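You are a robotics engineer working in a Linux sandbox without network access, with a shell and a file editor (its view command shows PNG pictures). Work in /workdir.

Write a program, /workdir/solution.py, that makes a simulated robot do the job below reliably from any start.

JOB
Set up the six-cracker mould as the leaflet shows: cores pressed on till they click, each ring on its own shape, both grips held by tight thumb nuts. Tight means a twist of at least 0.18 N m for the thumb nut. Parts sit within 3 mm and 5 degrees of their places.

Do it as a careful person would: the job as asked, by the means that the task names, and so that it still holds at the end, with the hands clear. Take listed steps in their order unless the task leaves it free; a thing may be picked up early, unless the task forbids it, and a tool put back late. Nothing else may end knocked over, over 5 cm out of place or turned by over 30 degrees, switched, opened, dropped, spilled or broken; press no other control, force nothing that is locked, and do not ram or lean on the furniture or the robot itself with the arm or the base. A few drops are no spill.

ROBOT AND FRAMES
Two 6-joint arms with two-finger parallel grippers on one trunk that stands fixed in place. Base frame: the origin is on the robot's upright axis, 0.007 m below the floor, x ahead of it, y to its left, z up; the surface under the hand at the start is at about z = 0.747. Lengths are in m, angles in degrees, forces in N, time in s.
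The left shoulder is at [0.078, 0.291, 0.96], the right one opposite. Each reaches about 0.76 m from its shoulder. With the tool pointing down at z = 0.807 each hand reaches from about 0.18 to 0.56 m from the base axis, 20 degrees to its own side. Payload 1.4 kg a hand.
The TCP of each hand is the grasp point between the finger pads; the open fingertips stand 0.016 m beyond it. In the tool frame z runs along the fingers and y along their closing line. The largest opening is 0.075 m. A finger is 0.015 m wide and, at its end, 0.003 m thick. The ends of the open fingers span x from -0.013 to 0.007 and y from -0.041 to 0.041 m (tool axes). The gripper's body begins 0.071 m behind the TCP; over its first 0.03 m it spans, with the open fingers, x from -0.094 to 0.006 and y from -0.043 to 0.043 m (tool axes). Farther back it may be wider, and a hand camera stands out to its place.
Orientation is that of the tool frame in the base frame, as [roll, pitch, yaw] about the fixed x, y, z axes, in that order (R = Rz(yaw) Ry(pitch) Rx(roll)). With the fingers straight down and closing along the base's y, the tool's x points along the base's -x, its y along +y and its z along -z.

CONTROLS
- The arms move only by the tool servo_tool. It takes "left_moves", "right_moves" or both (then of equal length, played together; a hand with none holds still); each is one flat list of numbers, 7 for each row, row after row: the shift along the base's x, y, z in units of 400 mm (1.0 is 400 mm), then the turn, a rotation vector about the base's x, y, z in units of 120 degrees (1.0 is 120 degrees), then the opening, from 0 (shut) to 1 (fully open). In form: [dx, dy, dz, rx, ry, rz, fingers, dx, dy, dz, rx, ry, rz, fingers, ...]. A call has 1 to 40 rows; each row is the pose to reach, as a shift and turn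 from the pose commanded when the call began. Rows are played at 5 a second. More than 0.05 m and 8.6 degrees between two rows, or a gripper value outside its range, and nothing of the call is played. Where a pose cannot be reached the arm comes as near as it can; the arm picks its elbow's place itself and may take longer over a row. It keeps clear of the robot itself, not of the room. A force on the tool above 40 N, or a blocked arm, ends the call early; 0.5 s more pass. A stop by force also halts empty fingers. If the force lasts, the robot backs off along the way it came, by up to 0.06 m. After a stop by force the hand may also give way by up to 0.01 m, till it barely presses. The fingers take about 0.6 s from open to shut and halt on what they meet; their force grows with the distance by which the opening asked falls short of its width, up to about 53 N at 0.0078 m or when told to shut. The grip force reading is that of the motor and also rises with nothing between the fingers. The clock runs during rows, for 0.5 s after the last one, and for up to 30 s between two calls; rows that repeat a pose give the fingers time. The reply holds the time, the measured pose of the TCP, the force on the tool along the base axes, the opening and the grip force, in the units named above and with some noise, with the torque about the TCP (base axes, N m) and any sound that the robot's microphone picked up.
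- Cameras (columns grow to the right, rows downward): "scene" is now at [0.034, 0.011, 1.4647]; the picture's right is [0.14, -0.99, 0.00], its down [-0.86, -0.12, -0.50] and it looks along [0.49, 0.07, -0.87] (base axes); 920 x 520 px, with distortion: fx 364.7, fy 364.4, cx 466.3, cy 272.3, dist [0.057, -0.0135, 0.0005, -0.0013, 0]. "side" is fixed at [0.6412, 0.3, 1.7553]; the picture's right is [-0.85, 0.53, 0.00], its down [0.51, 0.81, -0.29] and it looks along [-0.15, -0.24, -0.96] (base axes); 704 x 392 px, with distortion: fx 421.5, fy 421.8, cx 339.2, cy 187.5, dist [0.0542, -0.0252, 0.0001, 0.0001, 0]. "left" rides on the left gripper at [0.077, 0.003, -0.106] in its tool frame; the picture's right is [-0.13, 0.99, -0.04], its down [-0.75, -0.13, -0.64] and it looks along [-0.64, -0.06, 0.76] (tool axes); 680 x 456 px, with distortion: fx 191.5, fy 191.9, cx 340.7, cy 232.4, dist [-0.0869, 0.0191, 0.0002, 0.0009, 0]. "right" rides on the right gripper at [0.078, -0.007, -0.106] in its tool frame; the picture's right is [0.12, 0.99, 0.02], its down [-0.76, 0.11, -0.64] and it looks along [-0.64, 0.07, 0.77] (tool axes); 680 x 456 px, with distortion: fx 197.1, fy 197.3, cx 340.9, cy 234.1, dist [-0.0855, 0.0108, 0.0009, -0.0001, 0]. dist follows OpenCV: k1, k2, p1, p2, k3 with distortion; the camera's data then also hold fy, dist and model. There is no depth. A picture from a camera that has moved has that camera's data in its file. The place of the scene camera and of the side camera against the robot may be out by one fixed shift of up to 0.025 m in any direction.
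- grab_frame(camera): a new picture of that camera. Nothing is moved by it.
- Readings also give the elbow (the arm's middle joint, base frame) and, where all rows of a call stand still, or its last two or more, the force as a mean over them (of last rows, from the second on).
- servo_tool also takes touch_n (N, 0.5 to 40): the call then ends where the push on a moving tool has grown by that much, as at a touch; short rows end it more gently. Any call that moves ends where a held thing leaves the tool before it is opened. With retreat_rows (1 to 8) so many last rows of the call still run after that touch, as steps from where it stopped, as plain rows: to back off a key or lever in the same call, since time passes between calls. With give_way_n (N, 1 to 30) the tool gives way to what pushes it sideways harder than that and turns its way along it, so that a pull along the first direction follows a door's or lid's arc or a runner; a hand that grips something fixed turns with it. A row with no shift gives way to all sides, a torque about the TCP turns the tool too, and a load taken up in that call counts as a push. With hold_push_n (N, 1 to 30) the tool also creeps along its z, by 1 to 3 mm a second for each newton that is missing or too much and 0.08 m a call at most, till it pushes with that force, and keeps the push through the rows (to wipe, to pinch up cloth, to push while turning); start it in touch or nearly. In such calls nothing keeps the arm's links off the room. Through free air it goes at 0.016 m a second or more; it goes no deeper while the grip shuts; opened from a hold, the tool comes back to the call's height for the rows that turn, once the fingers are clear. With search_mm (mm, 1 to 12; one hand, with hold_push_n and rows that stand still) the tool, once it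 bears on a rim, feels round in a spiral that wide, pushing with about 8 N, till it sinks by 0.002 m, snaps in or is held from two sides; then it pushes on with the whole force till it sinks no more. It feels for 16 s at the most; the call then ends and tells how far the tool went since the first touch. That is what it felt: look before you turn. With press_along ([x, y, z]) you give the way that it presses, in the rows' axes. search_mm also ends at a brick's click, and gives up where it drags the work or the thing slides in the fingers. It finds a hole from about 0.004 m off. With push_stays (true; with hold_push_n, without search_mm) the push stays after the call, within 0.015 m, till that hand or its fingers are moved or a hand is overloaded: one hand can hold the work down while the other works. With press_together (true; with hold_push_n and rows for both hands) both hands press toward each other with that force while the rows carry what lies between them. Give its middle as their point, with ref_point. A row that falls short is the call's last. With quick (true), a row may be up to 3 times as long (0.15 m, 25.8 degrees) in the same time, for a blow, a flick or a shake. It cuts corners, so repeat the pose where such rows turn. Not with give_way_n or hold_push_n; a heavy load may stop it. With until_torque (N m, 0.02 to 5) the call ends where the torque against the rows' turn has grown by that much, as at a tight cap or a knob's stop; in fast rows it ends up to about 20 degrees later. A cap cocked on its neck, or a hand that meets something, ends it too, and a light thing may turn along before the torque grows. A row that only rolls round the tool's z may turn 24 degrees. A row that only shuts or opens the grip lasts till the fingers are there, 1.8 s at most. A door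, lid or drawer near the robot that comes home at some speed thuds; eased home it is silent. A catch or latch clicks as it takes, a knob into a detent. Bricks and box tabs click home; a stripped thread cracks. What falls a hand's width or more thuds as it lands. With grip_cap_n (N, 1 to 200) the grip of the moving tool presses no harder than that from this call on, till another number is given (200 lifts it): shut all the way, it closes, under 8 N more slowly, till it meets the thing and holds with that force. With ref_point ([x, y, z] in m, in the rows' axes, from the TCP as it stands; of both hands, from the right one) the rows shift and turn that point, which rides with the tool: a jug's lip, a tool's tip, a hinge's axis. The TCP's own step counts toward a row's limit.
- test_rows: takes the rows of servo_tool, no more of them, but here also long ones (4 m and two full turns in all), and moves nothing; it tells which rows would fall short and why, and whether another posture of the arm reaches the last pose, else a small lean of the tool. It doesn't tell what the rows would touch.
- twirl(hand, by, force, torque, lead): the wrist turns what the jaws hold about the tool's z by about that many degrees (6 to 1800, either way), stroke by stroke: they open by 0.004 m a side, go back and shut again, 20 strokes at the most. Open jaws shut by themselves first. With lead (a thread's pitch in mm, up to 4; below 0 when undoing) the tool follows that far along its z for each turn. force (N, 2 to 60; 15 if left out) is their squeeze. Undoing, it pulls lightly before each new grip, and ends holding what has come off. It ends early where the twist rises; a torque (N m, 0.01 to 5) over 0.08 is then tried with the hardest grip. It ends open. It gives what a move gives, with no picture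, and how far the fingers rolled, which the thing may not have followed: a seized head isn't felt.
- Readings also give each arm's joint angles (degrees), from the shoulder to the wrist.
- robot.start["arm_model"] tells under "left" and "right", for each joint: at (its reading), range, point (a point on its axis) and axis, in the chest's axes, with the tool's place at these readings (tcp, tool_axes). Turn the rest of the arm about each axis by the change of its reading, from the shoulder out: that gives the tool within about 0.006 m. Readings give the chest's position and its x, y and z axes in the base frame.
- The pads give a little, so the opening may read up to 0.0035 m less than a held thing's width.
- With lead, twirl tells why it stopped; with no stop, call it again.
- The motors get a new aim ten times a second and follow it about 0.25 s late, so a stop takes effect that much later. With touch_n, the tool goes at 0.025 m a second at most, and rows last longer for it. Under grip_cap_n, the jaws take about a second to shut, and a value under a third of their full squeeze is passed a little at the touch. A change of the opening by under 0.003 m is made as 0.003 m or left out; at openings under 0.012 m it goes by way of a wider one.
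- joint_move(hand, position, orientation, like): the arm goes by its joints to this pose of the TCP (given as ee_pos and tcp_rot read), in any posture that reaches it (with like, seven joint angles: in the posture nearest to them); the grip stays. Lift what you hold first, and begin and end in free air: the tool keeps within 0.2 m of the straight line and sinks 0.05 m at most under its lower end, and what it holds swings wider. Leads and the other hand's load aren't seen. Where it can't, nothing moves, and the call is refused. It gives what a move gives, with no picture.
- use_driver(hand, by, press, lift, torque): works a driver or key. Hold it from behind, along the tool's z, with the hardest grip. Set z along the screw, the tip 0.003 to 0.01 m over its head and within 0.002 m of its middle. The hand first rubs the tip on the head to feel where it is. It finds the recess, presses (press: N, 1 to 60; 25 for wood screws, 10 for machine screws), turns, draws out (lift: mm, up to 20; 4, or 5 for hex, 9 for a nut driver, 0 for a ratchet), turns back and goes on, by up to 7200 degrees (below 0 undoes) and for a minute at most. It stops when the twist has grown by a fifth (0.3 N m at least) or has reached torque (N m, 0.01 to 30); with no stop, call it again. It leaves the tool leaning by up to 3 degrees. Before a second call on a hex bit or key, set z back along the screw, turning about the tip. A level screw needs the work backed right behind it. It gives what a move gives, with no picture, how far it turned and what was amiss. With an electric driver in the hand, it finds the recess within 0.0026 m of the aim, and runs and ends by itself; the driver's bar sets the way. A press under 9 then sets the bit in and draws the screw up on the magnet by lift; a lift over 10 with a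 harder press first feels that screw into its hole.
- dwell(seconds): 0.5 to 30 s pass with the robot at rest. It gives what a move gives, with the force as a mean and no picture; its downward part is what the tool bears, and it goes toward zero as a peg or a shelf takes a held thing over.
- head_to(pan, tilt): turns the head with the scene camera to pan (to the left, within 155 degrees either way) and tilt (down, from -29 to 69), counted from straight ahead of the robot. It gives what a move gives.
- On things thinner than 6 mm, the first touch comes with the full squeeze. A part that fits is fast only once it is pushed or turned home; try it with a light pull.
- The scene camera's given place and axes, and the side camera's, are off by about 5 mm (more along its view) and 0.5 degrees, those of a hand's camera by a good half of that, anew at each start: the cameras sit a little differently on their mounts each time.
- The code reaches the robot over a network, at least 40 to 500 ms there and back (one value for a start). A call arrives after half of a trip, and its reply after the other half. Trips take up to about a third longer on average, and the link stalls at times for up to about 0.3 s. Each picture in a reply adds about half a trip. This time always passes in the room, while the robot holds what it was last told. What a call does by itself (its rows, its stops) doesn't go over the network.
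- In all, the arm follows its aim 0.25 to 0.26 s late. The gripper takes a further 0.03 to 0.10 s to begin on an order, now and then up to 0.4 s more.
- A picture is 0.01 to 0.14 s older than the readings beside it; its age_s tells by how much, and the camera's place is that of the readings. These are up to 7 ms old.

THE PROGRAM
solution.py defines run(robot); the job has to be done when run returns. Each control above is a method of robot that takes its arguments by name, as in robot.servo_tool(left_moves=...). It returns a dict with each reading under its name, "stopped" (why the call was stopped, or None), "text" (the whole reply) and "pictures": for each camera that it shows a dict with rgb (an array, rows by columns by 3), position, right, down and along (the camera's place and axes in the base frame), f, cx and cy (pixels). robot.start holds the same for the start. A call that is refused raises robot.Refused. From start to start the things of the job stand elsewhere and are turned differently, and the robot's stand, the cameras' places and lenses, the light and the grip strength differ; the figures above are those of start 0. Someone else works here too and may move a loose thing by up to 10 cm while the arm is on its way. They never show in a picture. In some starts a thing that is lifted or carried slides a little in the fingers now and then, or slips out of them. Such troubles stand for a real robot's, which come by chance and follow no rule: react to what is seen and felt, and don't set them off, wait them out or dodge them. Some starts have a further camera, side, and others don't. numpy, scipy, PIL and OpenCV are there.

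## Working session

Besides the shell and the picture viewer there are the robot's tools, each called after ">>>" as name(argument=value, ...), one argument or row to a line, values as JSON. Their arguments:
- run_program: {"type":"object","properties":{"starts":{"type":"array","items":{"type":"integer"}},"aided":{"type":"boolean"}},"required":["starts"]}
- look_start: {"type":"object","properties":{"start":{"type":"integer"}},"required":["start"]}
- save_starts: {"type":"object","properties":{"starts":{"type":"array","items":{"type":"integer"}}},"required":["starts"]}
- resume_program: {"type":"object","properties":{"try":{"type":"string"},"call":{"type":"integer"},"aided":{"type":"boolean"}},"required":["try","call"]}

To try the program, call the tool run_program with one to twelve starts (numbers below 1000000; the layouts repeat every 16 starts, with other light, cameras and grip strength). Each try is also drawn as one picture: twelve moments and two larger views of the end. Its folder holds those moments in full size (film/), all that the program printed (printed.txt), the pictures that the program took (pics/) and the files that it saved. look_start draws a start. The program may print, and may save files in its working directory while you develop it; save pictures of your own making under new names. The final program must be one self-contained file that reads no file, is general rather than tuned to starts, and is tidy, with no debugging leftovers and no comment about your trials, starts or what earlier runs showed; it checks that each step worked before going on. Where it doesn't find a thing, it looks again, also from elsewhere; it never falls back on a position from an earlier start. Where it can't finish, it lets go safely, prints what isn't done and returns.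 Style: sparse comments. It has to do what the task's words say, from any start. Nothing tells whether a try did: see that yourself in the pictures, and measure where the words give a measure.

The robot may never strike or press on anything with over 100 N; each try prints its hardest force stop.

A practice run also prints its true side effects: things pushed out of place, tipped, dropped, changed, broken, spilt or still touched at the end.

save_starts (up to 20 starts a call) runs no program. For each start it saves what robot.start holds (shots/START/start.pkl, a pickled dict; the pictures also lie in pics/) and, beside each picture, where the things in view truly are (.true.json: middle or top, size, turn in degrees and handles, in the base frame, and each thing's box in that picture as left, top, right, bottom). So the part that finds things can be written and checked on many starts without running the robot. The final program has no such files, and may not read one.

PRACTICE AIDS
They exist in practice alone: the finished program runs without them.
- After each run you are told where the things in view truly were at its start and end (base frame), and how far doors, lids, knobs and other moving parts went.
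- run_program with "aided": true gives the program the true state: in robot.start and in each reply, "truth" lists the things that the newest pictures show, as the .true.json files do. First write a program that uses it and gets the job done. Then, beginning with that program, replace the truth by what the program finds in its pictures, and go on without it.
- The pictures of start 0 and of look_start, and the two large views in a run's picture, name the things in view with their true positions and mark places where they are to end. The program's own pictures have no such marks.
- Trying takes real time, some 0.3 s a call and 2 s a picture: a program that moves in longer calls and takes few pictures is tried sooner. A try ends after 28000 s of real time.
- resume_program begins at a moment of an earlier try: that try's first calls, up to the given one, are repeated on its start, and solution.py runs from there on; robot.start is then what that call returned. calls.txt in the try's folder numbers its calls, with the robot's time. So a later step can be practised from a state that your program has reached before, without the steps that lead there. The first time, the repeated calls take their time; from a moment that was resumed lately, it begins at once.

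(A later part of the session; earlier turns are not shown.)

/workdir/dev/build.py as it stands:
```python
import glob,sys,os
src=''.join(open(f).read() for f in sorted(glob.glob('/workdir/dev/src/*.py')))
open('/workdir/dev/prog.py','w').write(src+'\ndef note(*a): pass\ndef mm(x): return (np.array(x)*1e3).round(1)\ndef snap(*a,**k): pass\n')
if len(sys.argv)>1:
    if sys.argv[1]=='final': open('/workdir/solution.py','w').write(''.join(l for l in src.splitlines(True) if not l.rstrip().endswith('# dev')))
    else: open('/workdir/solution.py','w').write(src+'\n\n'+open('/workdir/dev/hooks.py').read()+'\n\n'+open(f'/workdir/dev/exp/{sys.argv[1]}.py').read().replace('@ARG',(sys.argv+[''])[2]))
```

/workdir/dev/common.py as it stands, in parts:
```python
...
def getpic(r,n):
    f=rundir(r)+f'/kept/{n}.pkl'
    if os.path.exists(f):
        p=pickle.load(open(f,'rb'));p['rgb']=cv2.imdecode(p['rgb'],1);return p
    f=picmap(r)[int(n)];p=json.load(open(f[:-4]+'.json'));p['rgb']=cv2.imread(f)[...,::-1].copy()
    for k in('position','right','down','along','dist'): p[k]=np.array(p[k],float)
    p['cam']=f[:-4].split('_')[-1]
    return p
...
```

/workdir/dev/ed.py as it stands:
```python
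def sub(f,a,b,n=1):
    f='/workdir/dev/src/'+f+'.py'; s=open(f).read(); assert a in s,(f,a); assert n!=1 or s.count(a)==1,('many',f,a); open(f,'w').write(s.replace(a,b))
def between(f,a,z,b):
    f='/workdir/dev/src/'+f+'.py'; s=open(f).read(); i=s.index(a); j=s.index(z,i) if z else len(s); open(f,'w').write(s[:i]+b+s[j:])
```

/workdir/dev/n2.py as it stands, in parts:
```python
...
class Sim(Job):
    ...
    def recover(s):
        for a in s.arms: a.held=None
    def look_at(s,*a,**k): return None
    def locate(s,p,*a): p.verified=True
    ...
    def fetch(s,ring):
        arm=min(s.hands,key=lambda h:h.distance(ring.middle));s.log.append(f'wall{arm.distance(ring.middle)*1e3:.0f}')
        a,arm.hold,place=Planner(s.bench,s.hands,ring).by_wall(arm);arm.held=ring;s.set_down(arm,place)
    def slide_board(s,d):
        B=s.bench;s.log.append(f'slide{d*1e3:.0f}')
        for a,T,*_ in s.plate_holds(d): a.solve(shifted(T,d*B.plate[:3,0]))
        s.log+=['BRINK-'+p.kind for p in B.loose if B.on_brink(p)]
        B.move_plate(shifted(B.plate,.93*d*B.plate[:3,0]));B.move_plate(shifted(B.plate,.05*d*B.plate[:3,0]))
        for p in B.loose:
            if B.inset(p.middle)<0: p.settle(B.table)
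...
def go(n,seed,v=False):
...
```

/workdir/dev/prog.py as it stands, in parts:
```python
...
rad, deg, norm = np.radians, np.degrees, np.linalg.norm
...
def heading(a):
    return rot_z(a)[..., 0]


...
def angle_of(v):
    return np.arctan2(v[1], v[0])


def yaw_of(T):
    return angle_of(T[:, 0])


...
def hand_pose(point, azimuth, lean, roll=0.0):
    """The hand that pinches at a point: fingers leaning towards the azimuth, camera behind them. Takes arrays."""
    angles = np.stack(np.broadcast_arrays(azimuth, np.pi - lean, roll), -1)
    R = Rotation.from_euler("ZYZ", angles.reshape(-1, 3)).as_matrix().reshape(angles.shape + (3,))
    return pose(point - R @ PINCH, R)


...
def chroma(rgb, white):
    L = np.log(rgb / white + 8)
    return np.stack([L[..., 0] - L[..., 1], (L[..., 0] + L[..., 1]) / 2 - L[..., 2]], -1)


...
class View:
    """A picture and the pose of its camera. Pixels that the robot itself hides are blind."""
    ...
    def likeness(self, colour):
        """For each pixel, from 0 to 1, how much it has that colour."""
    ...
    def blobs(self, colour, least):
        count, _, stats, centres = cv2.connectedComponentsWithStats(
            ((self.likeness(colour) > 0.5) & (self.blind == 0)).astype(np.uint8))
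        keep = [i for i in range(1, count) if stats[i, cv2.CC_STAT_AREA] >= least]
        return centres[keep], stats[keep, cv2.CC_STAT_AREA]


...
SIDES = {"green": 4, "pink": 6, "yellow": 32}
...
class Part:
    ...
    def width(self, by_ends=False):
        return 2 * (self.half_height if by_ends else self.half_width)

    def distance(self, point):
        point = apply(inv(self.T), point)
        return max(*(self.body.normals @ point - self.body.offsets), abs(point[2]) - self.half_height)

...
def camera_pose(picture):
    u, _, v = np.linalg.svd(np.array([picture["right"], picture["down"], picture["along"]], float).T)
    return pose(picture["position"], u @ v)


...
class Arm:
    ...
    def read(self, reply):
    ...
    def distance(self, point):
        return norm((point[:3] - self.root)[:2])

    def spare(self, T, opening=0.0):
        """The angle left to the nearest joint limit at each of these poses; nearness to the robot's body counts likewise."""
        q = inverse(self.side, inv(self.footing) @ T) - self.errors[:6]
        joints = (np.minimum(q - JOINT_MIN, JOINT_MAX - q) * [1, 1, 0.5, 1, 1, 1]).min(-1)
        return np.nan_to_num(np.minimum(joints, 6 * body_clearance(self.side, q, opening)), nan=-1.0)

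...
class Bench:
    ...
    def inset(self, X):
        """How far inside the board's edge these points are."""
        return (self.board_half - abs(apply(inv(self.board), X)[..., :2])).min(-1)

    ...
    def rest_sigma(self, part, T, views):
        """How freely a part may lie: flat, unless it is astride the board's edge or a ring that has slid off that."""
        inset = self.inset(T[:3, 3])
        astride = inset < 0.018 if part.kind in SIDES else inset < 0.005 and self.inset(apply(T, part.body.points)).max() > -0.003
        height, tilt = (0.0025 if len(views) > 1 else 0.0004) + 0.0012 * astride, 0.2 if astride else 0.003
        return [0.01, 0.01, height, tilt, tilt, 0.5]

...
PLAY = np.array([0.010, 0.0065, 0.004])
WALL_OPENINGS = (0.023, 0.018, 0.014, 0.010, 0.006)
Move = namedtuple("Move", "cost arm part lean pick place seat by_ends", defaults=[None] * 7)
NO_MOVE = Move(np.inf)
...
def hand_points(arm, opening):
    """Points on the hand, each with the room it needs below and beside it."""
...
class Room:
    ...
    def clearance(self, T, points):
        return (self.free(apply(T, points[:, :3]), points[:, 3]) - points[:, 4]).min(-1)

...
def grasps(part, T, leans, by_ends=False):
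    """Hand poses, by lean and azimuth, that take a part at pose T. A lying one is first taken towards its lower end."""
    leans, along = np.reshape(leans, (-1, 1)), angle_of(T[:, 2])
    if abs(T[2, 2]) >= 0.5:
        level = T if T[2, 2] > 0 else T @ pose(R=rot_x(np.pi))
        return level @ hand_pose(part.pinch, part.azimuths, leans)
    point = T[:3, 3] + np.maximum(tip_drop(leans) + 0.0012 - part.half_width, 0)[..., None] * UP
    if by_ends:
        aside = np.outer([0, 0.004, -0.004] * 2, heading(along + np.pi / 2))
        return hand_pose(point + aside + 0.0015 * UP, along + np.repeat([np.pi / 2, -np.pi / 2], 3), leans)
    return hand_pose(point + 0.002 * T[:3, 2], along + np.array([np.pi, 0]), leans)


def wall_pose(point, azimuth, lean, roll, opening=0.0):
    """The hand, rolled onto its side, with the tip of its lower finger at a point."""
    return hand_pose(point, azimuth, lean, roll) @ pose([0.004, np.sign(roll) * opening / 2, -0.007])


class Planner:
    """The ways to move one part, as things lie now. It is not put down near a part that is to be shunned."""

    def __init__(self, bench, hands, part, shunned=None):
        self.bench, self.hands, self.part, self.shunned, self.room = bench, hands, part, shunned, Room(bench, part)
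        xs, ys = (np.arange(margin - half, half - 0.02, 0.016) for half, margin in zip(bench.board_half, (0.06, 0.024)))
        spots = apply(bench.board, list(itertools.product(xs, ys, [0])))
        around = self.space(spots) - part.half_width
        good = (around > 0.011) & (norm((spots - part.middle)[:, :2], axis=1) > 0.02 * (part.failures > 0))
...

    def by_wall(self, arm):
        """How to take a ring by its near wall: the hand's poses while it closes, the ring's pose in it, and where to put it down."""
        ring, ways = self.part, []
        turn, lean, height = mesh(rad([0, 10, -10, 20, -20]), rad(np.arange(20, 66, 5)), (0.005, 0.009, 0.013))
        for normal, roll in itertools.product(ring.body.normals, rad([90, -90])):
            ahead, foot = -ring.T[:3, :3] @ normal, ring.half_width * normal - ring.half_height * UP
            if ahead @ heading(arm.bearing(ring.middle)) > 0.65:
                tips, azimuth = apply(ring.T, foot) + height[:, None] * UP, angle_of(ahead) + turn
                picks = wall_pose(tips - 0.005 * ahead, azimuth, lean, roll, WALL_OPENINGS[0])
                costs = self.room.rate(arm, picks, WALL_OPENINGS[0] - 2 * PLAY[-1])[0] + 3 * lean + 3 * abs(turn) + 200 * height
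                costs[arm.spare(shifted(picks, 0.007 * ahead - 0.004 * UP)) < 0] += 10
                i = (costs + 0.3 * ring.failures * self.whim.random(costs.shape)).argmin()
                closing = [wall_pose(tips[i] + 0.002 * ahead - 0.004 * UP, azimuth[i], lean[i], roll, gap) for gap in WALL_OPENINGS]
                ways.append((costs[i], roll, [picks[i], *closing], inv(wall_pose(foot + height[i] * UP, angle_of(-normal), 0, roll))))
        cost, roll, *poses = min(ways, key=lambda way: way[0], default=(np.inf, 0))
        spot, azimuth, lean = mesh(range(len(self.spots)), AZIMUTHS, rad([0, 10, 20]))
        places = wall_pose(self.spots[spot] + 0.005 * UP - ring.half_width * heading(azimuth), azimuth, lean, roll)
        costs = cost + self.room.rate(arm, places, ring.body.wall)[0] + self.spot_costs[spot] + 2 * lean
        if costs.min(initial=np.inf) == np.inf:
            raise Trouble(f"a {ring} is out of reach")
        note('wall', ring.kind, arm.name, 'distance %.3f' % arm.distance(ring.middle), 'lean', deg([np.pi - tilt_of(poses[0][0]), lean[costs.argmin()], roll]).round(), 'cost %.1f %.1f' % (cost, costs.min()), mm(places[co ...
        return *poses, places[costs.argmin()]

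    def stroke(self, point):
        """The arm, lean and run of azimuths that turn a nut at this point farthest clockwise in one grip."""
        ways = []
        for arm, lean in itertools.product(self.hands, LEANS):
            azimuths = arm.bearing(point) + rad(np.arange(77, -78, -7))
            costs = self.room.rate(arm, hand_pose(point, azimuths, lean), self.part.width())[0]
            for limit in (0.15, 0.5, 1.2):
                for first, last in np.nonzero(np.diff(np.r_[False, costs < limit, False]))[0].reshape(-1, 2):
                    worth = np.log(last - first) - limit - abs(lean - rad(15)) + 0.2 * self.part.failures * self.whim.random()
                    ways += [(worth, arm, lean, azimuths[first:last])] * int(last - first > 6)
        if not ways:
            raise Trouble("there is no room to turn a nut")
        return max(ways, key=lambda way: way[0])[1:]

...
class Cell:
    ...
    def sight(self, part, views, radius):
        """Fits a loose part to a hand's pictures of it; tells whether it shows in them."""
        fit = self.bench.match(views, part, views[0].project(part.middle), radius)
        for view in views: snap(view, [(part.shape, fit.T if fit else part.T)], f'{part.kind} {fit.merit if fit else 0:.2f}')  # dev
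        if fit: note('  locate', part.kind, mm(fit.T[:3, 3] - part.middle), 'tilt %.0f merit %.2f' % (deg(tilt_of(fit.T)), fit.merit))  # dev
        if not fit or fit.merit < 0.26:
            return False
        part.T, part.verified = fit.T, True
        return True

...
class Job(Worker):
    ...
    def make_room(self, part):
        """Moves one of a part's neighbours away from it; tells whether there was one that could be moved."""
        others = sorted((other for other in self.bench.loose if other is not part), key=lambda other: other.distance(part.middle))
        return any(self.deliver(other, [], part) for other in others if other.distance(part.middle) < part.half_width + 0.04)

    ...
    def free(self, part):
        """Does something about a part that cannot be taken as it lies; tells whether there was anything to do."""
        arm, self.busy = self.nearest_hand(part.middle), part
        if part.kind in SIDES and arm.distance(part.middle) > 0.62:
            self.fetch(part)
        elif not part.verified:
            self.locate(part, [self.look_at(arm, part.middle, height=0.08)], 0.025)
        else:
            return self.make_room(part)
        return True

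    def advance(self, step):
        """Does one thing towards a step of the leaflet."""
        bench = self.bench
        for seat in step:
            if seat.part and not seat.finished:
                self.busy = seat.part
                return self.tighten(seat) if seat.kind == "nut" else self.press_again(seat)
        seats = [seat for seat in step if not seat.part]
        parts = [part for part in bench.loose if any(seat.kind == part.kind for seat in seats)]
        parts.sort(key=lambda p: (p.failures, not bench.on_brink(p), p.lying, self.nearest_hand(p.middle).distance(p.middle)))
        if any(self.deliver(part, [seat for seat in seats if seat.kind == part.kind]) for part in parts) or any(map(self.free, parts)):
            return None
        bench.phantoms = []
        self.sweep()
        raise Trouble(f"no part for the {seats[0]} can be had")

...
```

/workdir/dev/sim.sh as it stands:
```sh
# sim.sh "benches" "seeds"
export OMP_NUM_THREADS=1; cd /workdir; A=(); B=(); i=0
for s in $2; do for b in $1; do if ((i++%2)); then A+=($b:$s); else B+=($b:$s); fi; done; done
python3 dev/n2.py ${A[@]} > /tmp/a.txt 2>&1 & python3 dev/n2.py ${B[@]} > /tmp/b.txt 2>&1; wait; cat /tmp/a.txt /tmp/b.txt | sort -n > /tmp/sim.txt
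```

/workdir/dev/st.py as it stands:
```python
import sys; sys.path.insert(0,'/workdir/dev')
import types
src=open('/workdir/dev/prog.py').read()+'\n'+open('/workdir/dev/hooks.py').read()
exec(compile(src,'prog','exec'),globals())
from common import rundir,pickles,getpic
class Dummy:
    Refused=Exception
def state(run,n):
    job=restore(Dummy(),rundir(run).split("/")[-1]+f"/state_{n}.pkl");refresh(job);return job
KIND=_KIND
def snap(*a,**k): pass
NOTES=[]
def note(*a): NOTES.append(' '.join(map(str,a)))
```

```bash
cd /workdir && cat dev/src/i_handling.py
```

```text
# ---------------------------------------------------------------- handling the parts

class Worker(Cell):
    """The single operations of the job. Each checks its result and raises Trouble if it failed."""

    def regrasp(self, move):
        """The planned grasp adapted to where the part is now seen, and the opening for it."""
        poses = grasps(move.part, move.part.T, move.lean, move.by_ends)[0]
        costs, openings = Room(self.bench, move.part).rate(move.arm, poses, move.part.width(move.by_ends))
        turns = abs(wrap(np.array([azimuth_of(T) for T in poses]) - azimuth_of(move.pick)))
        costs = np.where(turns < rad(50), costs + 3 * turns, np.inf)
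        if costs.min() == np.inf:
            raise Trouble(f"there is no room to take a {move.part}")
        return poses[costs.argmin()], openings[costs.argmin()]

    def take(self, move):
        arm, part = move.arm, move.part
        arm.opening = FULL_GAP
        self.approach(arm, move.pick, 0.04, rad(3.5))
        first = arm.look()
        self.bench.align(first, part.middle)
        self.locate(part, [first], 0.007)
        T, opening = self.regrasp(move)
        arm.fingers(opening)
        for tolerance in np.array([0.004, 0.005, 0.006]) + 0.002 * (self.bench.inset(part.middle) < 0):
            middle = part.middle
            arm.land(T, 0.04, free=True)
            self.sight(part, [first, arm.look()], 0.003)
            T = shifted(T, part.middle - middle)
            miss = (apply(arm.tool, PINCH) - apply(T, PINCH)) @ rot_z(azimuth_of(T))
            note('  landed', mm(miss), 'opening', mm(opening))  # dev
            if norm(miss * [1, 0.5, 1]) < tolerance:
                break
            arm.rise(0.03)
        else:
            raise Trouble(f"the hand does not get to a {part}")
        hold = pose((inv(arm.tool) @ part.T)[:3, 3] * [1, 0, 1], (inv(T) @ part.T)[:3, :3])
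        if not arm.clasp(part.width(move.by_ends), 20 if part.kind == "nut" else 200):
            raise Trouble(f"the fingers did not close on a {part}")
        arm.held, arm.hold = part, hold
        arm.rise(0.04)
        self.check_hold(arm, arm.look(), 0.002, 0.0015)

    def check_hold(self, arm, view, level_sigma, height_sigma):
        """Fits the held part anew, for it may have slid in the fingers."""
        part = arm.held
        if not arm.gripping:
            raise Trouble(f"a {part} slipped out of the fingers")
        sigma = [level_sigma, 0.0003, height_sigma, 0.005, 0.04, 0.01]
        fit = Fit([view], part.shape, view.tool @ arm.hold, sigma, reaches=(8, 5, 3, 2), axes=rot_z(azimuth_of(view.tool)))
        snap(view, [(part.shape, fit.T)], f'held {fit.merit:.2f} {fit.count}')  # dev
        d = difference(fit.T, view.tool @ arm.hold).reshape(2, 3) @ rot_z(azimuth_of(view.tool)); note('  held', mm(d[0]), deg(d[1]).round(1), 'merit %.2f' % fit.merit, 'gap', mm(arm.gap - arm.width))  # dev
        if part.kind == "nut":
            arm.hold = inv(view.tool) @ find_bore(view, part, view.tool @ arm.hold)[0]
        elif fit.merit > 0.3:
            arm.hold = inv(view.tool) @ fit.T

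    def let_go(self, arm):
        """Takes the load off the arm, opens as far as there is room and lifts the hand away."""
        part, arm.held = arm.held, None
        arm.relax()
        arm.fingers(Room(self.bench, part).rate(arm, shifted(arm.tool, 0.004 * UP), arm.gap + 0.001)[1])
        arm.rise(0.035)

    def set_down(self, arm, place):
        part = arm.held
        self.approach(arm, place, 0.04)
        self.check_hold(arm, arm.look(), 0.001, 0.002)
        T = shifted(place, (self.bench.board[2, 3] - 0.003 - apply(place @ arm.hold, part.bulk)[:, 2].min()) * UP)
        arm.land(T, 0.04)
        arm.bear(arm.solve(T), 1.5)
        note('  set down', mm(difference(arm.tool, T)[:3]), 'tilt %.0f' % deg(tilt_of(part.T)))  # dev
        self.let_go(arm)
        part.settle(self.bench.board[2, 3])

    def plate_seen(self, view):
        """The plate's pose as it appears to a hand, with that arm's errors in it."""
        fit = self.bench.fit_plate(view, [0.004, 0.004, 0.004, 0.008, 0.008, 0.015], (12, 8, 5, 3, 2))
        if fit.count < 25 or fit.found < 0.3:
            raise Trouble("the hand does not find the plate")
        return fit.T

    def sight_seat(self, arm, seat):
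        """The plate, the held part's offset from its seat, and the direction from that part to the camera."""
        view = arm.look()
        self.check_hold(arm, view, 0.0007, 0.002)
        plate, middle = self.plate_seen(view), (view.tool @ arm.hold)[:3, 3]
        return plate, middle - (plate @ seat.place)[:3, 3], (view.eye - middle) / norm(view.eye - middle)

    def insert(self, move):
        """Brings the held part onto its pin, pad or stud, and returns the joint angles at which it is home.

        One camera tells poorly how far off a small part is held. One that misses rests at a known height, which tells it."""
        arm, part, seat = move.arm, move.part, move.seat
        self.approach(arm, move.place, seat.clear + 0.03)
        arm.land(shifted(move.place, (seat.clear + 0.01) * UP), 0.02, free=True)
        plate = self.sight_seat(arm, seat)[0]
        note('  plate seen', mm(difference(plate @ seat.place, self.bench.plate @ seat.place)))  # dev
        T, drift, doubt, arm.sounds = move.place, np.zeros(3), 12.0 * seat.small, []
        for step in seat.tries:
            T = seat.hand_for(plate, T, arm.hold)
            aside = step * heading(azimuth_of(T))
            home = shifted(T, aside - drift)
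            arm.land(shifted(home, (seat.entry - 0.003) * UP), seat.clear - seat.entry + 0.022)
            arm.bear(arm.solve(home), 3, 0.04)
            seen, off, sight = self.sight_seat(arm, seat)
            moved = ((seen - plate) @ seat.place)[:3, 3] * [1, 1, 0]
            axes = rot_z(azimuth_of(T)); note('  peck', self.robot.n, part.kind, mm(off @ axes), 'aimed', mm(step), 'drift', mm(drift @ axes)[:2], 'moved', mm(moved @ axes)[:2], 'motor', mm(difference(arm.tool, home)[:3] @ axes))  # dev
            plate, drift = shifted(plate, moved), drift + 0.4 * np.clip(off + moved - aside, -0.003, 0.003) * [1, 1, 0]
            height = seat.clear - 0.006
            while not seat.small and seat.sunk < off[2] < height:
                arm.wiggle(shifted(home, off[2] * UP), 3)
                arm.bear(arm.solve(home), 3)
                height, off = off[2] - 0.001, self.sight_seat(arm, seat)[1]
                note('  wiggle', self.robot.n, part.kind, mm(off @ axes))  # dev
            if off[2] < seat.sunk and norm(off[:2]) < 0.006 and (not seat.small or norm(np.cross(off - 0.001 * UP, sight)) < 0.003):
                seat.part, part.seat, part.failures = part, seat, 0
                return arm.solve(home)
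            if abs(seat.entry - off[2]) < 0.0035:
                gain = doubt * sight[2] / (doubt * sight[2] ** 2 + 1)
                arm.hold, doubt = shifted(arm.hold, gain * (seat.entry - off[2]) * sight @ T[:3, :3]), doubt * (1 - gain * sight[2]) / 2
            arm.rise(max(seat.entry - off[2], 0) + 0.008)
        raise Trouble(f"the {seat} does not go on")

    def press(self, arm, seat, home):
        for force in (13, 20, 26, 31, 35):
            if arm.sounds or arm.bear(home, force, may_stop=True)["stopped"]:
                break
            note('  press', force, arm.sounds, self.robot.last[arm.name + '_contact_force'], mm(difference(arm.tool, arm.true_pose(home))[:3]))  # dev
        seat.done = any("snap" in sound or "click" in sound for sound in arm.sounds)
        arm.bear(home, 0)

    def press_again(self, seat):
        """Takes hold of a part that is not quite home and presses it once more."""
        part = seat.part
        move = Planner(self.bench, self.hands, part).to_seat([seat])
        if move.cost == np.inf:
            raise Trouble(f"the {seat} is out of reach")
        arm = move.arm
        arm.opening = self.regrasp(move)[1]
        self.approach(arm, move.place, 0.035)
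        T = self.plate_seen(arm.look()) @ inv(self.bench.plate) @ move.place
        arm.land(T)
        home, arm.hold, arm.sounds = arm.solve(T), inv(T) @ part.T, []
        if arm.clasp(part.width()) and part.kind == "core":
            self.press(arm, seat, home)
            low = arm.tool[2, 3]
            arm.bear(home, -4)
            seat.done |= arm.tool[2, 3] < low + 0.004
            arm.bear(home, 3)
        elif arm.gripping:
            arm.wiggle(T, 3)
            arm.bear(home, 8)
        self.let_go(arm)
        self.confirm(arm, seat)

    def confirm(self, arm, seat):
        """Looks whether a part that the hand has left sits as it should."""
        part, view = seat.part, arm.look()
        part.T, place = self.bench.plate @ seat.place, self.plate_seen(view) @ seat.place
        shape = [part.body.filled()] if part.body.wall else part.shape
        fit = Fit([view], shape, place, [0.0007, 0.0007, 0.003, 0.04, 0.04, 0.03], self.bench.solids(part), (6, 4, 2))
        off = inv(place) @ fit.T
        snap(view, [(shape, fit.T)], f'seated {fit.merit:.2f}')  # dev
        note('  confirm', self.robot.n, seat, mm(off[:3, 3]), 'tilt %.1f merit %.2f' % (deg(tilt_of(off)), fit.merit))  # dev
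        if fit.merit < 0.18 and not seat.done:
            seat.vacate()
            raise Trouble(f"the {seat} has left its place")
        if not seat.small:
            seat.done = off[2, 3] < seat.sunk and tilt_of(off) < rad(4.5)
        if not seat.done and part.kind != "nut":
            raise Trouble(f"the {seat} is not home")

    def put_in(self, move):
        arm, seat = move.arm, move.seat
        home = self.insert(move)
        if seat.kind == "core":
            self.press(arm, seat, home)
        self.let_go(arm)
        self.confirm(arm, seat)

    def tighten(self, seat):
        """Runs a nut down its stud, stroke by stroke, and twists it tight."""
        nut = seat.part
        pinch = seat.place[:3, 3] + nut.pinch + (0.002 - self.bench.k * NUT_TRAVEL) * UP
        arm, lean, azimuths = Planner(self.bench, self.hands, nut).stroke(apply(self.bench.plate, pinch))
        note('tighten', seat, arm.name, deg(lean).round(), deg(azimuths[[0, -1]]).round())  # dev
        opening = arm.opening = nut.width() + 0.014
        self.approach(arm, hand_pose(apply(self.bench.plate, pinch), azimuths[0], lean), 0.035)
        point = apply(self.plate_seen(arm.look()), pinch)
        arm.land(hand_pose(point, azimuths[0], lean))
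        turned_by, idle_twists = 0.0, [0.08]
        for _ in range(60):
            if not arm.clasp(nut.width(), 40):
                break
            note('  grip', self.robot.n, mm(apply(arm.tool, PINCH) - point), mm(arm.gap), 'twist', arm.twist)  # dev
            stopped = servo({arm: arm.tracing(hand_pose(point, azimuths, lean), 2)}, may_stop=True, until_torque=0.21)["stopped"]
            turned_by += wrap(azimuths[0] - azimuth_of(arm.tool))
            note('  stroke', self.robot.n, deg(turned_by).round(), mm(apply(arm.tool, PINCH) - point), 'twist', arm.twist, (stopped or '')[:18])  # dev
            if stopped or arm.twist > np.median(idle_twists) + 0.12:
                seat.done = self.twist_tight(arm, point, lean, azimuths, opening, np.median(idle_twists))
            else:
                idle_twists.append(arm.twist)
            if seat.done or turned_by > rad(9 * 360):
                break
            self.swing_back(arm, point, lean, azimuths[0], opening)
        self.let_go(arm)
        self.confirm(arm, seat)
        if not seat.done:
            raise Trouble(f"the {seat} does not get tight")

    def swing_back(self, arm, point, lean, azimuth, opening):
        """Opens, and turns the hand about a nut to a new azimuth."""
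        arm.relax(opening)
        turn = wrap(azimuth - azimuth_of(arm.tool))
        shares = np.linspace(0, 1, int(abs(turn) / rad(7)) + 3)
        heights = 0.005 * np.minimum(3 * np.sin(np.pi * shares), 1)[:, None]
        servo({arm: arm.tracing(hand_pose(point + heights * UP, azimuth + (shares - 1) * turn, lean))})
        for _ in range(3):
            short = point[2] - apply(arm.tool, PINCH)[2]
            if abs(short) > 0.0025:
                servo({arm: [arm.above(arm.aim, short)] * 2})

    def twist_tight(self, arm, point, lean, azimuths, opening, idle_twist):
        """Turns on in small steps until the twist is well over the one asked for; tells whether it got there."""
        start = min(azimuths.mean() + rad(25), azimuths[0])
        self.swing_back(arm, point, lean, start, opening)
        arm.fingers(0)
        twists = [0.0]
        for azimuth in np.arange(start, max(start - rad(70), azimuths[-1]), -rad(3)):
            servo({arm: arm.tracing(hand_pose(point, azimuth - rad([0, 3]), lean))})
            twists.append(arm.twist - max(idle_twist, 0.08))
            if np.mean(twists[-2:]) > FIRM_TWIST or (len(twists) > 6 and max(twists[-3:]) < 0.06):
                break
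        note('  twists', np.array(twists), idle_twist, arm.sounds)  # dev
        return np.mean(twists[-2:]) > FIRM_TWIST

    def plate_holds(self, distance):
        """How each hand takes the plate to slide it: by a near dowel, or by the grip on that."""
        bench, room = self.bench, Room(self.bench)
        for arm, seat in zip(self.arms, bench.steps[2]):
            height, width = (0.008, 0.036) if seat.part else (0.005, 0.006)
            poses = bench.plate @ hand_pose(bench.k * np.array([-DOWEL_X, -arm.side * STUD_Y, height]), 0, LEANS)
            costs, openings = room.rate(arm, poses, bench.k * width)
            costs[arm.spare(shifted(poses, (distance + 0.015) * bench.plate[:3, 0])) < 0] += 10
            best = (costs + lean_cost(LEANS - rad(25))).argmin()
            if costs[best] == np.inf:
                raise Trouble("there is no room to take the plate")
            yield arm, poses[best], openings[best], bench.k * width

    def slide_board(self, distance):
        """Both hands lead the plate away from the robot by a distance. They bear down on it so that the board goes along."""
        bench, way, holds = self.bench, self.bench.plate[:3, 0], {}
        for arm, T, opening, width in list(self.plate_holds(distance)):
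            arm.opening = opening
            self.approach(arm, T, 0.035, alone=False)
            holds[arm] = self.plate_seen(arm.look()) @ inv(bench.plate) @ T
            arm.land(holds[arm])
            note('  at plate', mm(difference(arm.tool, holds[arm])[:3]))  # dev
            if not arm.clasp(width):
                raise Trouble("the fingers did not close on the plate")
            note('slide', mm(distance), arm.name, deg(np.pi - tilt_of(T)).round(), mm(arm.gap), 'board', mm(bench.board[:2, 3]))  # dev
        gone = np.zeros(3)
        for pull in np.sign(distance) * np.array([7, 10, 13]):
            steps = np.linspace(gone @ way, distance, int(abs(distance - gone @ way) / 0.004) + 2)
            paths = {arm: [arm.pushing(arm.solve(shifted(T, s * way)), pull * way - 7 * UP) for s in steps] for arm, T in holds.items()}
            servo({arm: [*np.linspace(arm.aim, path[0], 6), *path[1:]] for arm, path in paths.items()})
            gone = np.mean([(arm.tool - T)[:3, 3] for arm, T in holds.items()], 0)
            note('  gone', mm(gone), [self.robot.last[a.name + '_contact_force'] for a in holds])  # dev
            if (distance - gone @ way) * np.sign(distance) < 0.01:
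                break
        servo({arm: np.linspace(arm.aim, arm.q, 7) for arm in holds})
        bench.move_plate(shifted(bench.plate, 0.95 * gone))
        for arm in holds:
            self.let_go(arm)

    def fetch(self, ring):
        """Takes a ring that is too far to be spanned by its near wall, and puts it down within reach."""
        arm = min(self.hands, key=lambda hand: hand.distance(ring.middle))
        arm.opening = FULL_GAP
        self.approach(arm, Planner(self.bench, self.hands, ring).by_wall(arm)[0][0], 0, rad(6))
        self.locate(ring, [arm.look()], 0.015)
        poses, hold, place = Planner(self.bench, self.hands, ring).by_wall(arm)
        arm.opening, ring.verified = WALL_OPENINGS[0], False
        self.approach(arm, poses[0], 0, rad(3.5))
        arm.land(poses[0], 0.025)
        note('  at wall', mm(difference(arm.tool, poses[0])[:3])); snap(arm.look(), [(ring.shape, ring.T)], 'wall')  # dev
        for i, arm.opening in enumerate(WALL_OPENINGS):
            servo({arm: arm.tracing(poses[i:i + 2], 0.5)})
            note('  closing', mm(arm.gap), mm(difference(arm.tool, poses[i + 1])[:3]), self.robot.last[arm.name + '_contact_force']); snap(arm.look(), [(ring.shape, ring.T)], 'wall')  # dev
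        if not arm.clasp(ring.body.wall + 0.001, 30):
            raise Trouble(f"the fingers missed the wall of a {ring}")
        note('  wall gap', mm(arm.gap), mm(difference(arm.tool, poses[-1])[:3])); snap(arm.look(), [(ring.shape, arm.tool @ hold)], 'wall')  # dev
        arm.held, arm.hold = ring, hold
        arm.rise(0.03)
        self.check_hold(arm, arm.look(), 0.003, 0.004)
        self.set_down(arm, place)

    def recover(self):
        """Puts down what a hand still holds and lifts the hands off the work."""
        for arm in self.arms:
            arm.read(self.robot.dwell(seconds=0.5))
            part = arm.held
            if part and not part.seat and arm.gripping:
                arm.relax()
                arm.rise(0.03)
                place = Planner(self.bench, self.hands, part).put_aside(arm)
                if place is not None:
                    self.set_down(arm, place)
            if self.bench and arm.tool[2, 3] < self.bench.plate[2, 3] + 0.05:
                self.let_go(arm)
            arm.held = None
```

```bash
cd /workdir/dev && cat ed.py && grep -n "fetch\|by_wall\|wall_pose" n2.py exp/*.py hooks.py | head -20; sed -n 1,200p exp/full.py
```

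```text
def sub(f,a,b,n=1):
    f='/workdir/dev/src/'+f+'.py'; s=open(f).read(); assert a in s,(f,a); assert n!=1 or s.count(a)==1,('many',f,a); open(f,'w').write(s.replace(a,b))
def between(f,a,z,b):
    f='/workdir/dev/src/'+f+'.py'; s=open(f).read(); i=s.index(a); j=s.index(z,i) if z else len(s); open(f,'w').write(s[:i]+b+s[j:])
n2.py:59:    def fetch(s,ring):
n2.py:61:        a,arm.hold,place=Planner(s.bench,s.hands,ring).by_wall(arm);arm.held=ring;s.set_down(arm,place)
def run(robot):
    robot = Logged(robot, pics=True); t0 = _time.time(); start = int(_os.getcwd().split('start')[-1]); arg = """@ARG"""
    opt = eval(arg) if arg.startswith('{') else {'state': arg} if arg else {}
    robot.limit = opt.get('limit', 1e9); globals()['MOST_SETBACKS'] = opt.get('troubles', 4)
    try:
        if 'state' in opt:
            st = opt['state']; job = restore(robot, st[start] if isinstance(st, dict) else st); refresh(job); exec(opt.get('do', ''), dict(globals(), job=job, B=job.bench, only=lambda i: (job.work(lambda: all(s.finished for s in job.bench.steps[i]), job.advance, job.bench.steps[i]), 1 / 0)))
        else: job = Job(robot); job.prepare()
        job.skip = opt.get(start, 0)
        job.assemble()
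    except Exception: note(_tb.format_exc()); print(_tb.format_exc()[-200:])
    note('END calls', robot.n, 't', robot.last.get('t'), 'real %.0f cpu %.0f' % (_time.time() - t0, _time.process_time()), 'not done:', [str(s) for s in job.bench.seats if not s.done])
```

```bash
cd /workdir/dev && cat p5.py; cat nt.sh; ls ../runs | tail -20; df -h /workdir | tail -1
```

```text
from st import *
run,stn,armi,n,col=sys.argv[1],int(sys.argv[2]),int(sys.argv[3]),int(sys.argv[4]),sys.argv[5]
job=state(run,stn);a=job.arms[armi];p=getpic(run,n);v=View(p,camera_pose(p),a.palette)
print(a.palette.white,{k:np.round(c,2).tolist() for k,c in a.palette.colours.items()})
L=(v.likeness(col)*255).astype(np.uint8)
cv2.imwrite('/workdir/dev/t.png',np.hstack([v.rgb[...,::-1].astype(np.uint8),np.dstack([L]*3)]))
#!/bin/bash
# nt.sh RUN_START pattern : compact notes
d=$(printf "/workdir/runs/%03d_start%s" ${1%_*} ${1#*_}); echo "== $1"
grep -E "$2" $d/notes.txt | sed -E "s/ aimed.*drift/ dr/; s/ motor.*//; s/\[ +/[/g; s/  +/ /g; s/'//g; s/([0-9]{3})\.[0-9]?/\1/g" | cut -c1-${3:-150}
033_start35
033_start37
033_start40
033_start43
033_start46
033_start47
034_start64
034_start65
034_start66
034_start67
034_start68
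034_start71
034_start72
034_start73
034_start74
034_start77
034_start78
034_start79
035_start72
036_start78
/dev/vda        252G   16G   66G  19% /
```

```bash
cd /workdir/dev && cat > /tmp/e1.py <<'EOF'
from ed import *
between('g_plan','def wall_pose(','class Planner:','')
sub('g_plan','WALL_OPENINGS = (0.023, 0.018, 0.014, 0.010, 0.006)\n','')
between('g_plan','    def by_wall(','    def stroke(','')
between('i_handling','    def fetch(','    def recover(','')
sub('g_plan','''        return level @ hand_pose(part.pinch, part.azimuths, leans)
''','''        short = 0.003 * (part.kind in SIDES) * (leans[..., None] > rad(47)) * heading(part.azimuths)
        return level @ hand_pose(part.pinch - short, part.azimuths, leans)
''')
sub('f_bench','astride = inset < 0.018 if','astride = -0.045 < inset < 0.018 if')
between('j_job','        if part.kind in SIDES and arm.distance(part.middle) > 0.62:','    def advance(','''        if part.verified:
            return self.make_room(part)
        self.locate(part, [self.look_at(arm, part.middle, height=0.08)], 0.025)
        return True

''')
EOF
cp /tmp/e1.py e_tmp.py && python3 e_tmp.py && sed -n 50,66p n2.py
cat > p6.py <<'EOF'
from st import *
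job=state('36_78',527);a=job.arms[0];p=getpic('36_78',533);v=View(p,camera_pose(p),a.palette)
c,ar=v.blobs('yellow',100);print(c.round(),ar)
print({k:np.round(c,2).tolist() for k,c in a.palette.colours.items()})
EOF
ls ../runs/036_start78/*.pkl
```

```text
        T,o=s.regrasp(m);m.arm.held,m.arm.hold=m.part,inv(T)@m.part.T;m.part.verified=True
        room=Room(s.bench,m.part).clearance(T,hand_points(m.arm,o))
        s.log.append(f"{m.part.kind[0].upper() if m.seat else m.part.kind[0]}{'r'*(m.part.kind=='grip')}{'e'*bool(m.by_ends)}{m.cost:.0f}"+(f'@{deg(m.lean):.0f}' if m.seat and m.lean>rad(41 if m.part.kind!='nut' else 31) else '')+'!'*bool(room<.0025))
    def set_down(s,arm,place):
        p=arm.held;p.T=shifted(place@arm.hold,s.rng.normal(0,.002,3));p.settle(s.bench.board[2,3]);arm.held=None
    def put_in(s,m):
        m.seat.part,m.part.seat,m.seat.done,m.arm.held=m.part,m.seat,m.seat.kind!='nut',None;m.part.T=s.bench.plate@m.seat.place
    def tighten(s,seat):
        a,l,az=Planner(s.bench,s.hands,seat.part).stroke(apply(s.bench.plate,seat.place[:3,3]+seat.part.pinch-.003*UP));seat.done=True;s.log.append(f't{deg(l):.0f}/{len(az)*7-7}')
    def fetch(s,ring):
        arm=min(s.hands,key=lambda h:h.distance(ring.middle));s.log.append(f'wall{arm.distance(ring.middle)*1e3:.0f}')
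        a,arm.hold,place=Planner(s.bench,s.hands,ring).by_wall(arm);arm.held=ring;s.set_down(arm,place)
    def slide_board(s,d):
        B=s.bench;s.log.append(f'slide{d*1e3:.0f}')
        for a,T,*_ in s.plate_holds(d): a.solve(shifted(T,d*B.plate[:3,0]))
        s.log+=['BRINK-'+p.kind for p in B.loose if B.on_brink(p)]
        B.move_plate(shifted(B.plate,.93*d*B.plate[:3,0]));B.move_plate(shifted(B.plate,.05*d*B.plate[:3,0]))
../runs/036_start78/log.pkl
../runs/036_start78/state_531.pkl
../runs/036_start78/state_555.pkl
../runs/036_start78/state_563.pkl
../runs/036_start78/state_587.pkl
```

```bash
cd /workdir/dev && python3 - <<'EOF'
import re
s=open('n2.py').read(); i=s.index('    def fetch(s,ring):'); j=s.index('    def slide_board(s,d):'); open('n2.py','w').write(s[:i]+s[j:])
EOF
cd .. && python3 dev/build.py full "{'limit':5400,'troubles':5}" && cat > dev/p6.py <<'EOF'
from st import *
job=state('36_78',531);a=job.arms[0];p=getpic('36_78',533);v=View(p,camera_pose(p),a.palette)
c,ar=v.blobs('yellow',100);print(c.round(),ar)
print({k:np.round(c,2).tolist() for k,c in a.palette.colours.items()})
i=np.argmin(norm(c-[340,200],axis=1));x,y=c[i].astype(int)
ch=chroma(v.rgb,a.palette.white)
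for r in range(y-30,y+45,3): print(r,v.rgb[r,x],ch[r,x].round(2),v.likeness('yellow')[r,x].round(2))
EOF
python3 dev/p6.py
```

```text
[[ 25.   7.]
 [408. 161.]
 [336. 291.]] [ 106  955 3606]
{'white': [[0.0, 0.0], [0.02, 0.06]], 'board': [[0.17000000178813934, 0.36000001430511475], [0.23000000417232513, 0.47999998927116394]], 'table': [[-0.23000000417232513, -0.3400000035762787], [-0.3799999952316284, -0.550000011920929]], 'green': [[-0.34, 0.45], [-0.35, 0.43], [-0.35, 0.24], [-0.52, 0.39]], 'pink': [[0.69, 0.07], [0.64, 0.04], [0.6, -0.01], [0.62, -0.05]], 'yellow': [[0.24, 1.14], [0.24, 1.11], [0.2, 1.04], [0.12, 1.26]], 'brown': [[0.75, 0.9], [0.62, 0.75], [0.52, 0.47], [0.54, 0.5]]}
130 [119. 105.  76.] [0.03 0.25] 0.0
133 [139. 113.  52.] [0.1 0.7] 0.3
136 [199. 160.  65.] [0.12 0.83] 0.8
139 [122. 102.  60.] [0.08 0.46] 0.0
142 [53. 63. 78.] [-0.24 -0.37] 0.0
145 [58. 70. 86.] [-0.25 -0.37] 0.0
148 [60. 72. 88.] [-0.25 -0.37] 0.0
151 [61. 74. 90.] [-0.26 -0.37] 0.0
154 [63. 76. 91.] [-0.25 -0.35] 0.0
157 [64. 76. 91.] [-0.24 -0.35] 0.0
160 [65. 77. 93.] [-0.24 -0.35] 0.0
163 [62. 75. 88.] [-0.26 -0.34] 0.0
166 [60. 73. 87.] [-0.26 -0.35] 0.0
169 [60. 72. 87.] [-0.25 -0.36] 0.0
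172 [60. 73. 87.] [-0.26 -0.35] 0.0
175 [52. 63. 77.] [-0.25 -0.37] 0.0
178 [52. 62. 75.] [-0.24 -0.35] 0.0
181 [73. 67. 53.] [-0.01  0.14] 0.0
184 [90. 71. 27.] [0.13 0.83] 0.82
187 [99. 77. 30.] [0.14 0.82] 0.72
190 [115.  87.  24.] [0.17 1.12] 1.0
193 [201. 168.  91.] [0.08 0.55] 0.03
196 [ 82.  92. 106.] [-0.19 -0.29] 0.0
199 [ 76.  96. 121.] [-0.3  -0.43] 0.0
202 [ 77.  98. 125.] [-0.31 -0.44] 0.0
```

```bash
cd /workdir/dev && python3 - <<'EOF'
from ed import *
sub('h_cell','fit.merit < 0.26','fit.merit < (0.2 if part.kind in SIDES else 0.26)')
EOF
cd .. && python3 dev/build.py full "{'limit':5400,'troubles':5}" && timeout 500 bash dev/sim.sh "164 165 134 167 168 137 106 171 173 174 143 112 177 178 179" "1"; cut -c1-260 /tmp/sim.txt
```

```text
106:1 ok 6s  ce5 c2 slide-110 c2 N0@35 t25/126 t15/154 slide97
112:1 ok 8s  c2 c2 n2 c5 c4 c2 slide-115 c3 y2 t15/154 t40/126 slide102
134:1 ok 6s  c5 c3 c7! c2 c3 c4 t15/154 t15/154
137:1 ok 7s  n2 c4 c3 c3 c3 slide-135 c2 c2 c2 c2 t15/154 t30/112 slide121
143:1 ok 6s  c2 ce5 c2 slide-125 c4 p2 t15/154 t40/126 slide111
164:1 ok 7s  c4 c4 c3 c5 c2 y3 t25/154 t15/154
165:1 ok 7s  c3 c2 c2 slide-125 c6 c2 t25/126 N1@40 t15/154 slide111
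167:1 FAIL a core lies in the board's way 3s 4 c4 c5
168:1 ok 8s  c2 ce5 c2 c3 c2 c2 t25/154 t15/154
171:1 ok 11s  c3 ce5 ce5 c2 slide-75 c3 c2 c2 gr2 g2 N0@35 t25/140 t15/154 slide65
173:1 ok 5s  ce5 slide-100 c2 t15/154 N1@35 t15/154 slide88
174:1 ok 11s  c2 n2 c3 c5 c5 c2 slide-115 c2 c2 c2 y3 t30/126 t15/154 slide102
177:1 ok 9s  ce6 ce6 ce5 ce6 c5 slide-60 c3 c2 c3 c2 c2 y4 t15/154 t15/154 slide51
178:1 FAIL no part for the near right green ring can be had 9s 4 ce5 ce5 c2 c2 c3 slide-135 ce5 c2 c2 y4
179:1 ok 8s  c3 c4! c2 slide-135 c3 c2 N0@35 t30/154 t15/154 slide121
```

```bash
cd /workdir && timeout 100 python3 dev/n2.py 167:1 v30 2>&1 | cut -c1-200 | tail -22; sed -n 1,48p dev/n2.py | cut -c1-220
```

```text
167:1 FAIL a core lies in the board's way 3s 4 c4 c5
k 0.924 draw 0.055 board [174.9 303.8] strip 40.0
MOVE 1 core [320.8 144.9 753.9] tilt 90 cost inf False
MOVE 1 core [ 374.8 -102.   762.3] tilt 90 cost 3.6 ('right', -25, 33, 'None', [490.0, -124.9, 774.9], 15, 50)
MOVE 2 core [320.8 144.9 753.9] tilt 90 cost inf False
MOVE 2 core [357.6  45.6 762.3] tilt 90 cost 5.3 ('right', 15, -263, 'None', [416.7, -21.0, 771.4], 29, 14)
MOVE 3 core [320.8 144.9 753.9] tilt 90 cost inf False
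TROUBLE 3 a core lies in the board's way ['draw_board']
MOVE 4 core [320.8 144.9 753.9] tilt 90 cost inf False
TROUBLE 4 a core lies in the board's way ['draw_board']
MOVE 5 core [320.8 144.9 753.9] tilt 90 cost inf False
TROUBLE 5 a core lies in the board's way ['draw_board']
MOVE 6 core [320.8 144.9 753.9] tilt 90 cost inf False
TROUBLE 6 a core lies in the board's way ['draw_board']
# logic simulator: n2.py bench:seed ...  (v = verbose)
from st import *
import st,pickle,time,io
def foot(X): return cv2.convexHull((X[:,:2]*1000).astype(np.float32))[:,0]/1000
def overlap(A,B):
    best=None
    for P in (A,B):
        e=np.roll(P,-1,0)-P;n=np.c_[e[:,1],-e[:,0]];n/=norm(n,axis=1,keepdims=True)+1e-12;n=np.vstack([n,-n])
        d=(A@n.T).max(0)-(B@n.T).min(0);i=d.argmin()
        if d[i]<=0: return None
        if best is None or d[i]<best[0]: best=(d[i],n[i])
    return best
class Sim(Job):
    skip=0
    def __init__(s,n,seed):
        D=pickle.load(open(f'/workdir/dev/ds/bench_{n}.pkl','rb'));s.rng=r=np.random.default_rng(seed*100+n)
        Job.__init__(s,type('R',(),dict(start=D['start'],n=0,Refused=KeyError))());B=s.bench=Bench(D['plate'],D['k'])
        B.board,B.board_half,B.corner,B.clutter=D['board'],np.minimum(D['half'],[1,.325]),D['corner'],D['clutter'].astype(float).round(4);B.parts=[Part(k,B.k,T) for k,T in D['parts']]
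        for p in B.parts:
            if B.inset(p.middle)>.002 and (p.lying or tilt_of(p.T)<.1): p.settle(B.board[2,3])
        s.hands=[a for a in s.arms if a.distance(B.plate[:3,3])<.8];B.home,B.strip=B.board,.04;s.log=[];s.when=r.integers(0,14) if seed else -1
        for a in s.arms: a.mount=pose([0.077,0,-0.106])
        for a,e in zip(s.arms,D.get('errors',[])): a.errors=e.copy()
        if seed:
            for a in s.arms if 'errors' not in D else []:
                a.errors[3:6]=rad(r.normal(0,2.6,3));a.errors[24:27]=(forward(a.side,a.q)-a.true_pose(a.q))[:3,3]
            for p in B.parts:
                if p.kind=='core':
                    R=rot_z(r.uniform(0,6.3))@rot_y(np.pi/2) if r.random()<.72 else rot_x(np.pi*(r.random()<.1))
                    s.shift(p,0.008,R)
    def shift(s,p,d,R):
        B,old=s.bench,p.T
        for _ in range(40):
            p.T=pose(old[:3,3]+d*heading(s.rng.uniform(0,6.3)),R);ins=B.inset(p.middle);p.T[2,3]=B.level(p.middle)+(p.half_width if p.lying else p.half_height)
            if ins<-.025 or (ins<0 and B.inset(p.points).max()>0) or ins<.03 and p.kind=='grip': continue
            if not any(overlap(foot(X),foot(p.points)) for X in [o.points for o in B.loose if o is not p]+[apply(B.plate,plate_shape(B.k)[0].points)]): return
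        p.T=old
    def survey(s):
        s.robot.n+=1
        if s.robot.n==s.when:
            kind=[t for t in s.bench.seats if not t.part][0].kind;c=[p for p in s.bench.loose if p.kind==kind];p=c[s.rng.integers(len(c))]
            s.shift(p,s.rng.uniform(.03,.07),rot_z(s.rng.normal(0,.5))@p.T[:3,:3]);p.verified=False
    def sweep(s): pass
    def recover(s):
        for a in s.arms: a.held=None
    def look_at(s,*a,**k): return None
    def locate(s,p,*a): p.verified=True
    def inspect(s,p): p.inspected=p.verified=True
```

```bash
cd /workdir && tail -22 dev/n2.py | cut -c1-200
```

```text
        for a,T,*_ in s.plate_holds(d): a.solve(shifted(T,d*B.plate[:3,0]))
        s.log+=['BRINK-'+p.kind for p in B.loose if B.on_brink(p)]
        B.move_plate(shifted(B.plate,.93*d*B.plate[:3,0]));B.move_plate(shifted(B.plate,.05*d*B.plate[:3,0]))
        for p in B.loose:
            if B.inset(p.middle)<0: p.settle(B.table)
    def picture(s):
        B=s.bench;h=B.relief();im=cv2.applyColorMap(np.clip((h-B.table)/.05*255,0,255).astype(np.uint8),cv2.COLORMAP_TURBO)[::-1,::-1]
        return np.ascontiguousarray(im[170:530,90:610])
st.save=lambda *a:None
def go(n,seed,v=False):
    t=time.time();s=Sim(n,seed);NOTES.clear();s.first=s.picture()
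    try:
        with contextlib.redirect_stdout(io.StringIO()):
            s.assemble()
        r='ok'
    except Trouble as e: r='FAIL '+str(e)
    print(f'{n}:{seed}',r,f'{time.time()-t:.0f}s',sum(x.startswith('TROUBLE') for x in NOTES) or '',' '.join(x for x in s.log if not (len(x)<4 and x[0].isupper() and x[-1] in '012')),flush=True)
    if v: print('\n'.join(x[:170] for x in NOTES[-v:]))
    return s
if __name__=='__main__':
    st.MOST_SETBACKS=3;v=[int(a[1:]) for a in sys.argv[1:] if a[0]=='v'];S=[go(*map(int,a.split(':')),v and v[0]) for a in sys.argv[1:] if ':' in a]
    if v: cv2.imwrite('/workdir/dev/t.png',np.vstack([np.hstack([s.first,s.picture()]) for s in S[:4]]))
```

```bash
cd /workdir && cat > dev/p7.py <<'EOF'
from n2 import *
st.MOST_SETBACKS=1
s=go(167,1);B=s.bench;p=[p for p in B.loose if B.inset(p.middle)<0 and p.kind=='core'][0]
print('inset',B.inset(p.middle),B.inset(p.points).max(),'axis',deg(angle_of(p.T[:,2])-yaw_of(B.board)),[ (o.kind,round(o.distance(p.middle),3)) for o in B.loose if o.distance(p.middle)<.07])
P=Planner(B,s.hands,p);L=rad(np.arange(-40,56,10))
for a in s.hands:
  for e in (False,True):
    G=grasps(p,p.T,L,e);print(a.name,e);print(deg(a.spare(G,p.width(e)+.008)).round().T[[0,-1]]);print((P.room.clearance(G,hand_points(a,p.width(e)+.008))*1e3).round(1).T[[0,-1]])
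EOF
python3 dev/p7.py
```

```text
167:1 FAIL a core lies in the board's way 2s 2 c4 c5
inset -0.015223463999540388 -0.0006086314075567367 axis 33.816849333000214 [('core', np.float64(-0.008))]
left False
[[ 13.  14.  15.  14.  15.  14.   7.  -1.  -9. -18.]
 [ 32.  28.  24.  21.  18.  16.  15.  11.   8.   6.]]
[[ -5.7  -0.8  -0.8  -1.   -1.   -1.   -1.   -1.3  -1.3 -13.2]
 [ -8.8  -5.7  -1.3  -1.3  -1.   -1.   -0.8  -0.8  -0.8   2.3]]
left True
[[-40. -40. -41. -43. -45. -47. -49. -52. -54. -56.]
 [  2.  16.  30.  29.  23.  17.  12.   6.   2.  -2.]]
[[-5.7 -1.  -1.  -1.  -1.  -1.  -1.  -1.  -1.  -1.3]
 [-8.8 -6.5 -1.3 -1.  -1.  -1.  -1.  -1.  -1.  -1.3]]
right False
[[-42. -40. -40. -41. -42. -43. -57. -57. -57. -57.]
 [-57. -57. -57. -57. -57.  11.  13.   9.   6.   4.]]
[[ -5.7  -0.8  -0.8  -1.   -1.   -1.   -1.   -1.3  -1.3 -13.2]
 [ -8.8  -5.7  -1.3  -1.3  -1.   -1.   -0.8  -0.8  -0.8   2.3]]
right True
[[-57. -57. -57. -57.   5.  12.  17.  20.  22.  23.]
 [ 22.  22.  19.  16.  13.   9.   5. -57. -57. -57.]]
[[-5.7 -1.  -1.  -1.  -1.  -1.  -1.  -1.  -1.  -1.3]
 [-8.8 -6.5 -1.3 -1.  -1.  -1.  -1.  -1.  -1.  -1.3]]
```

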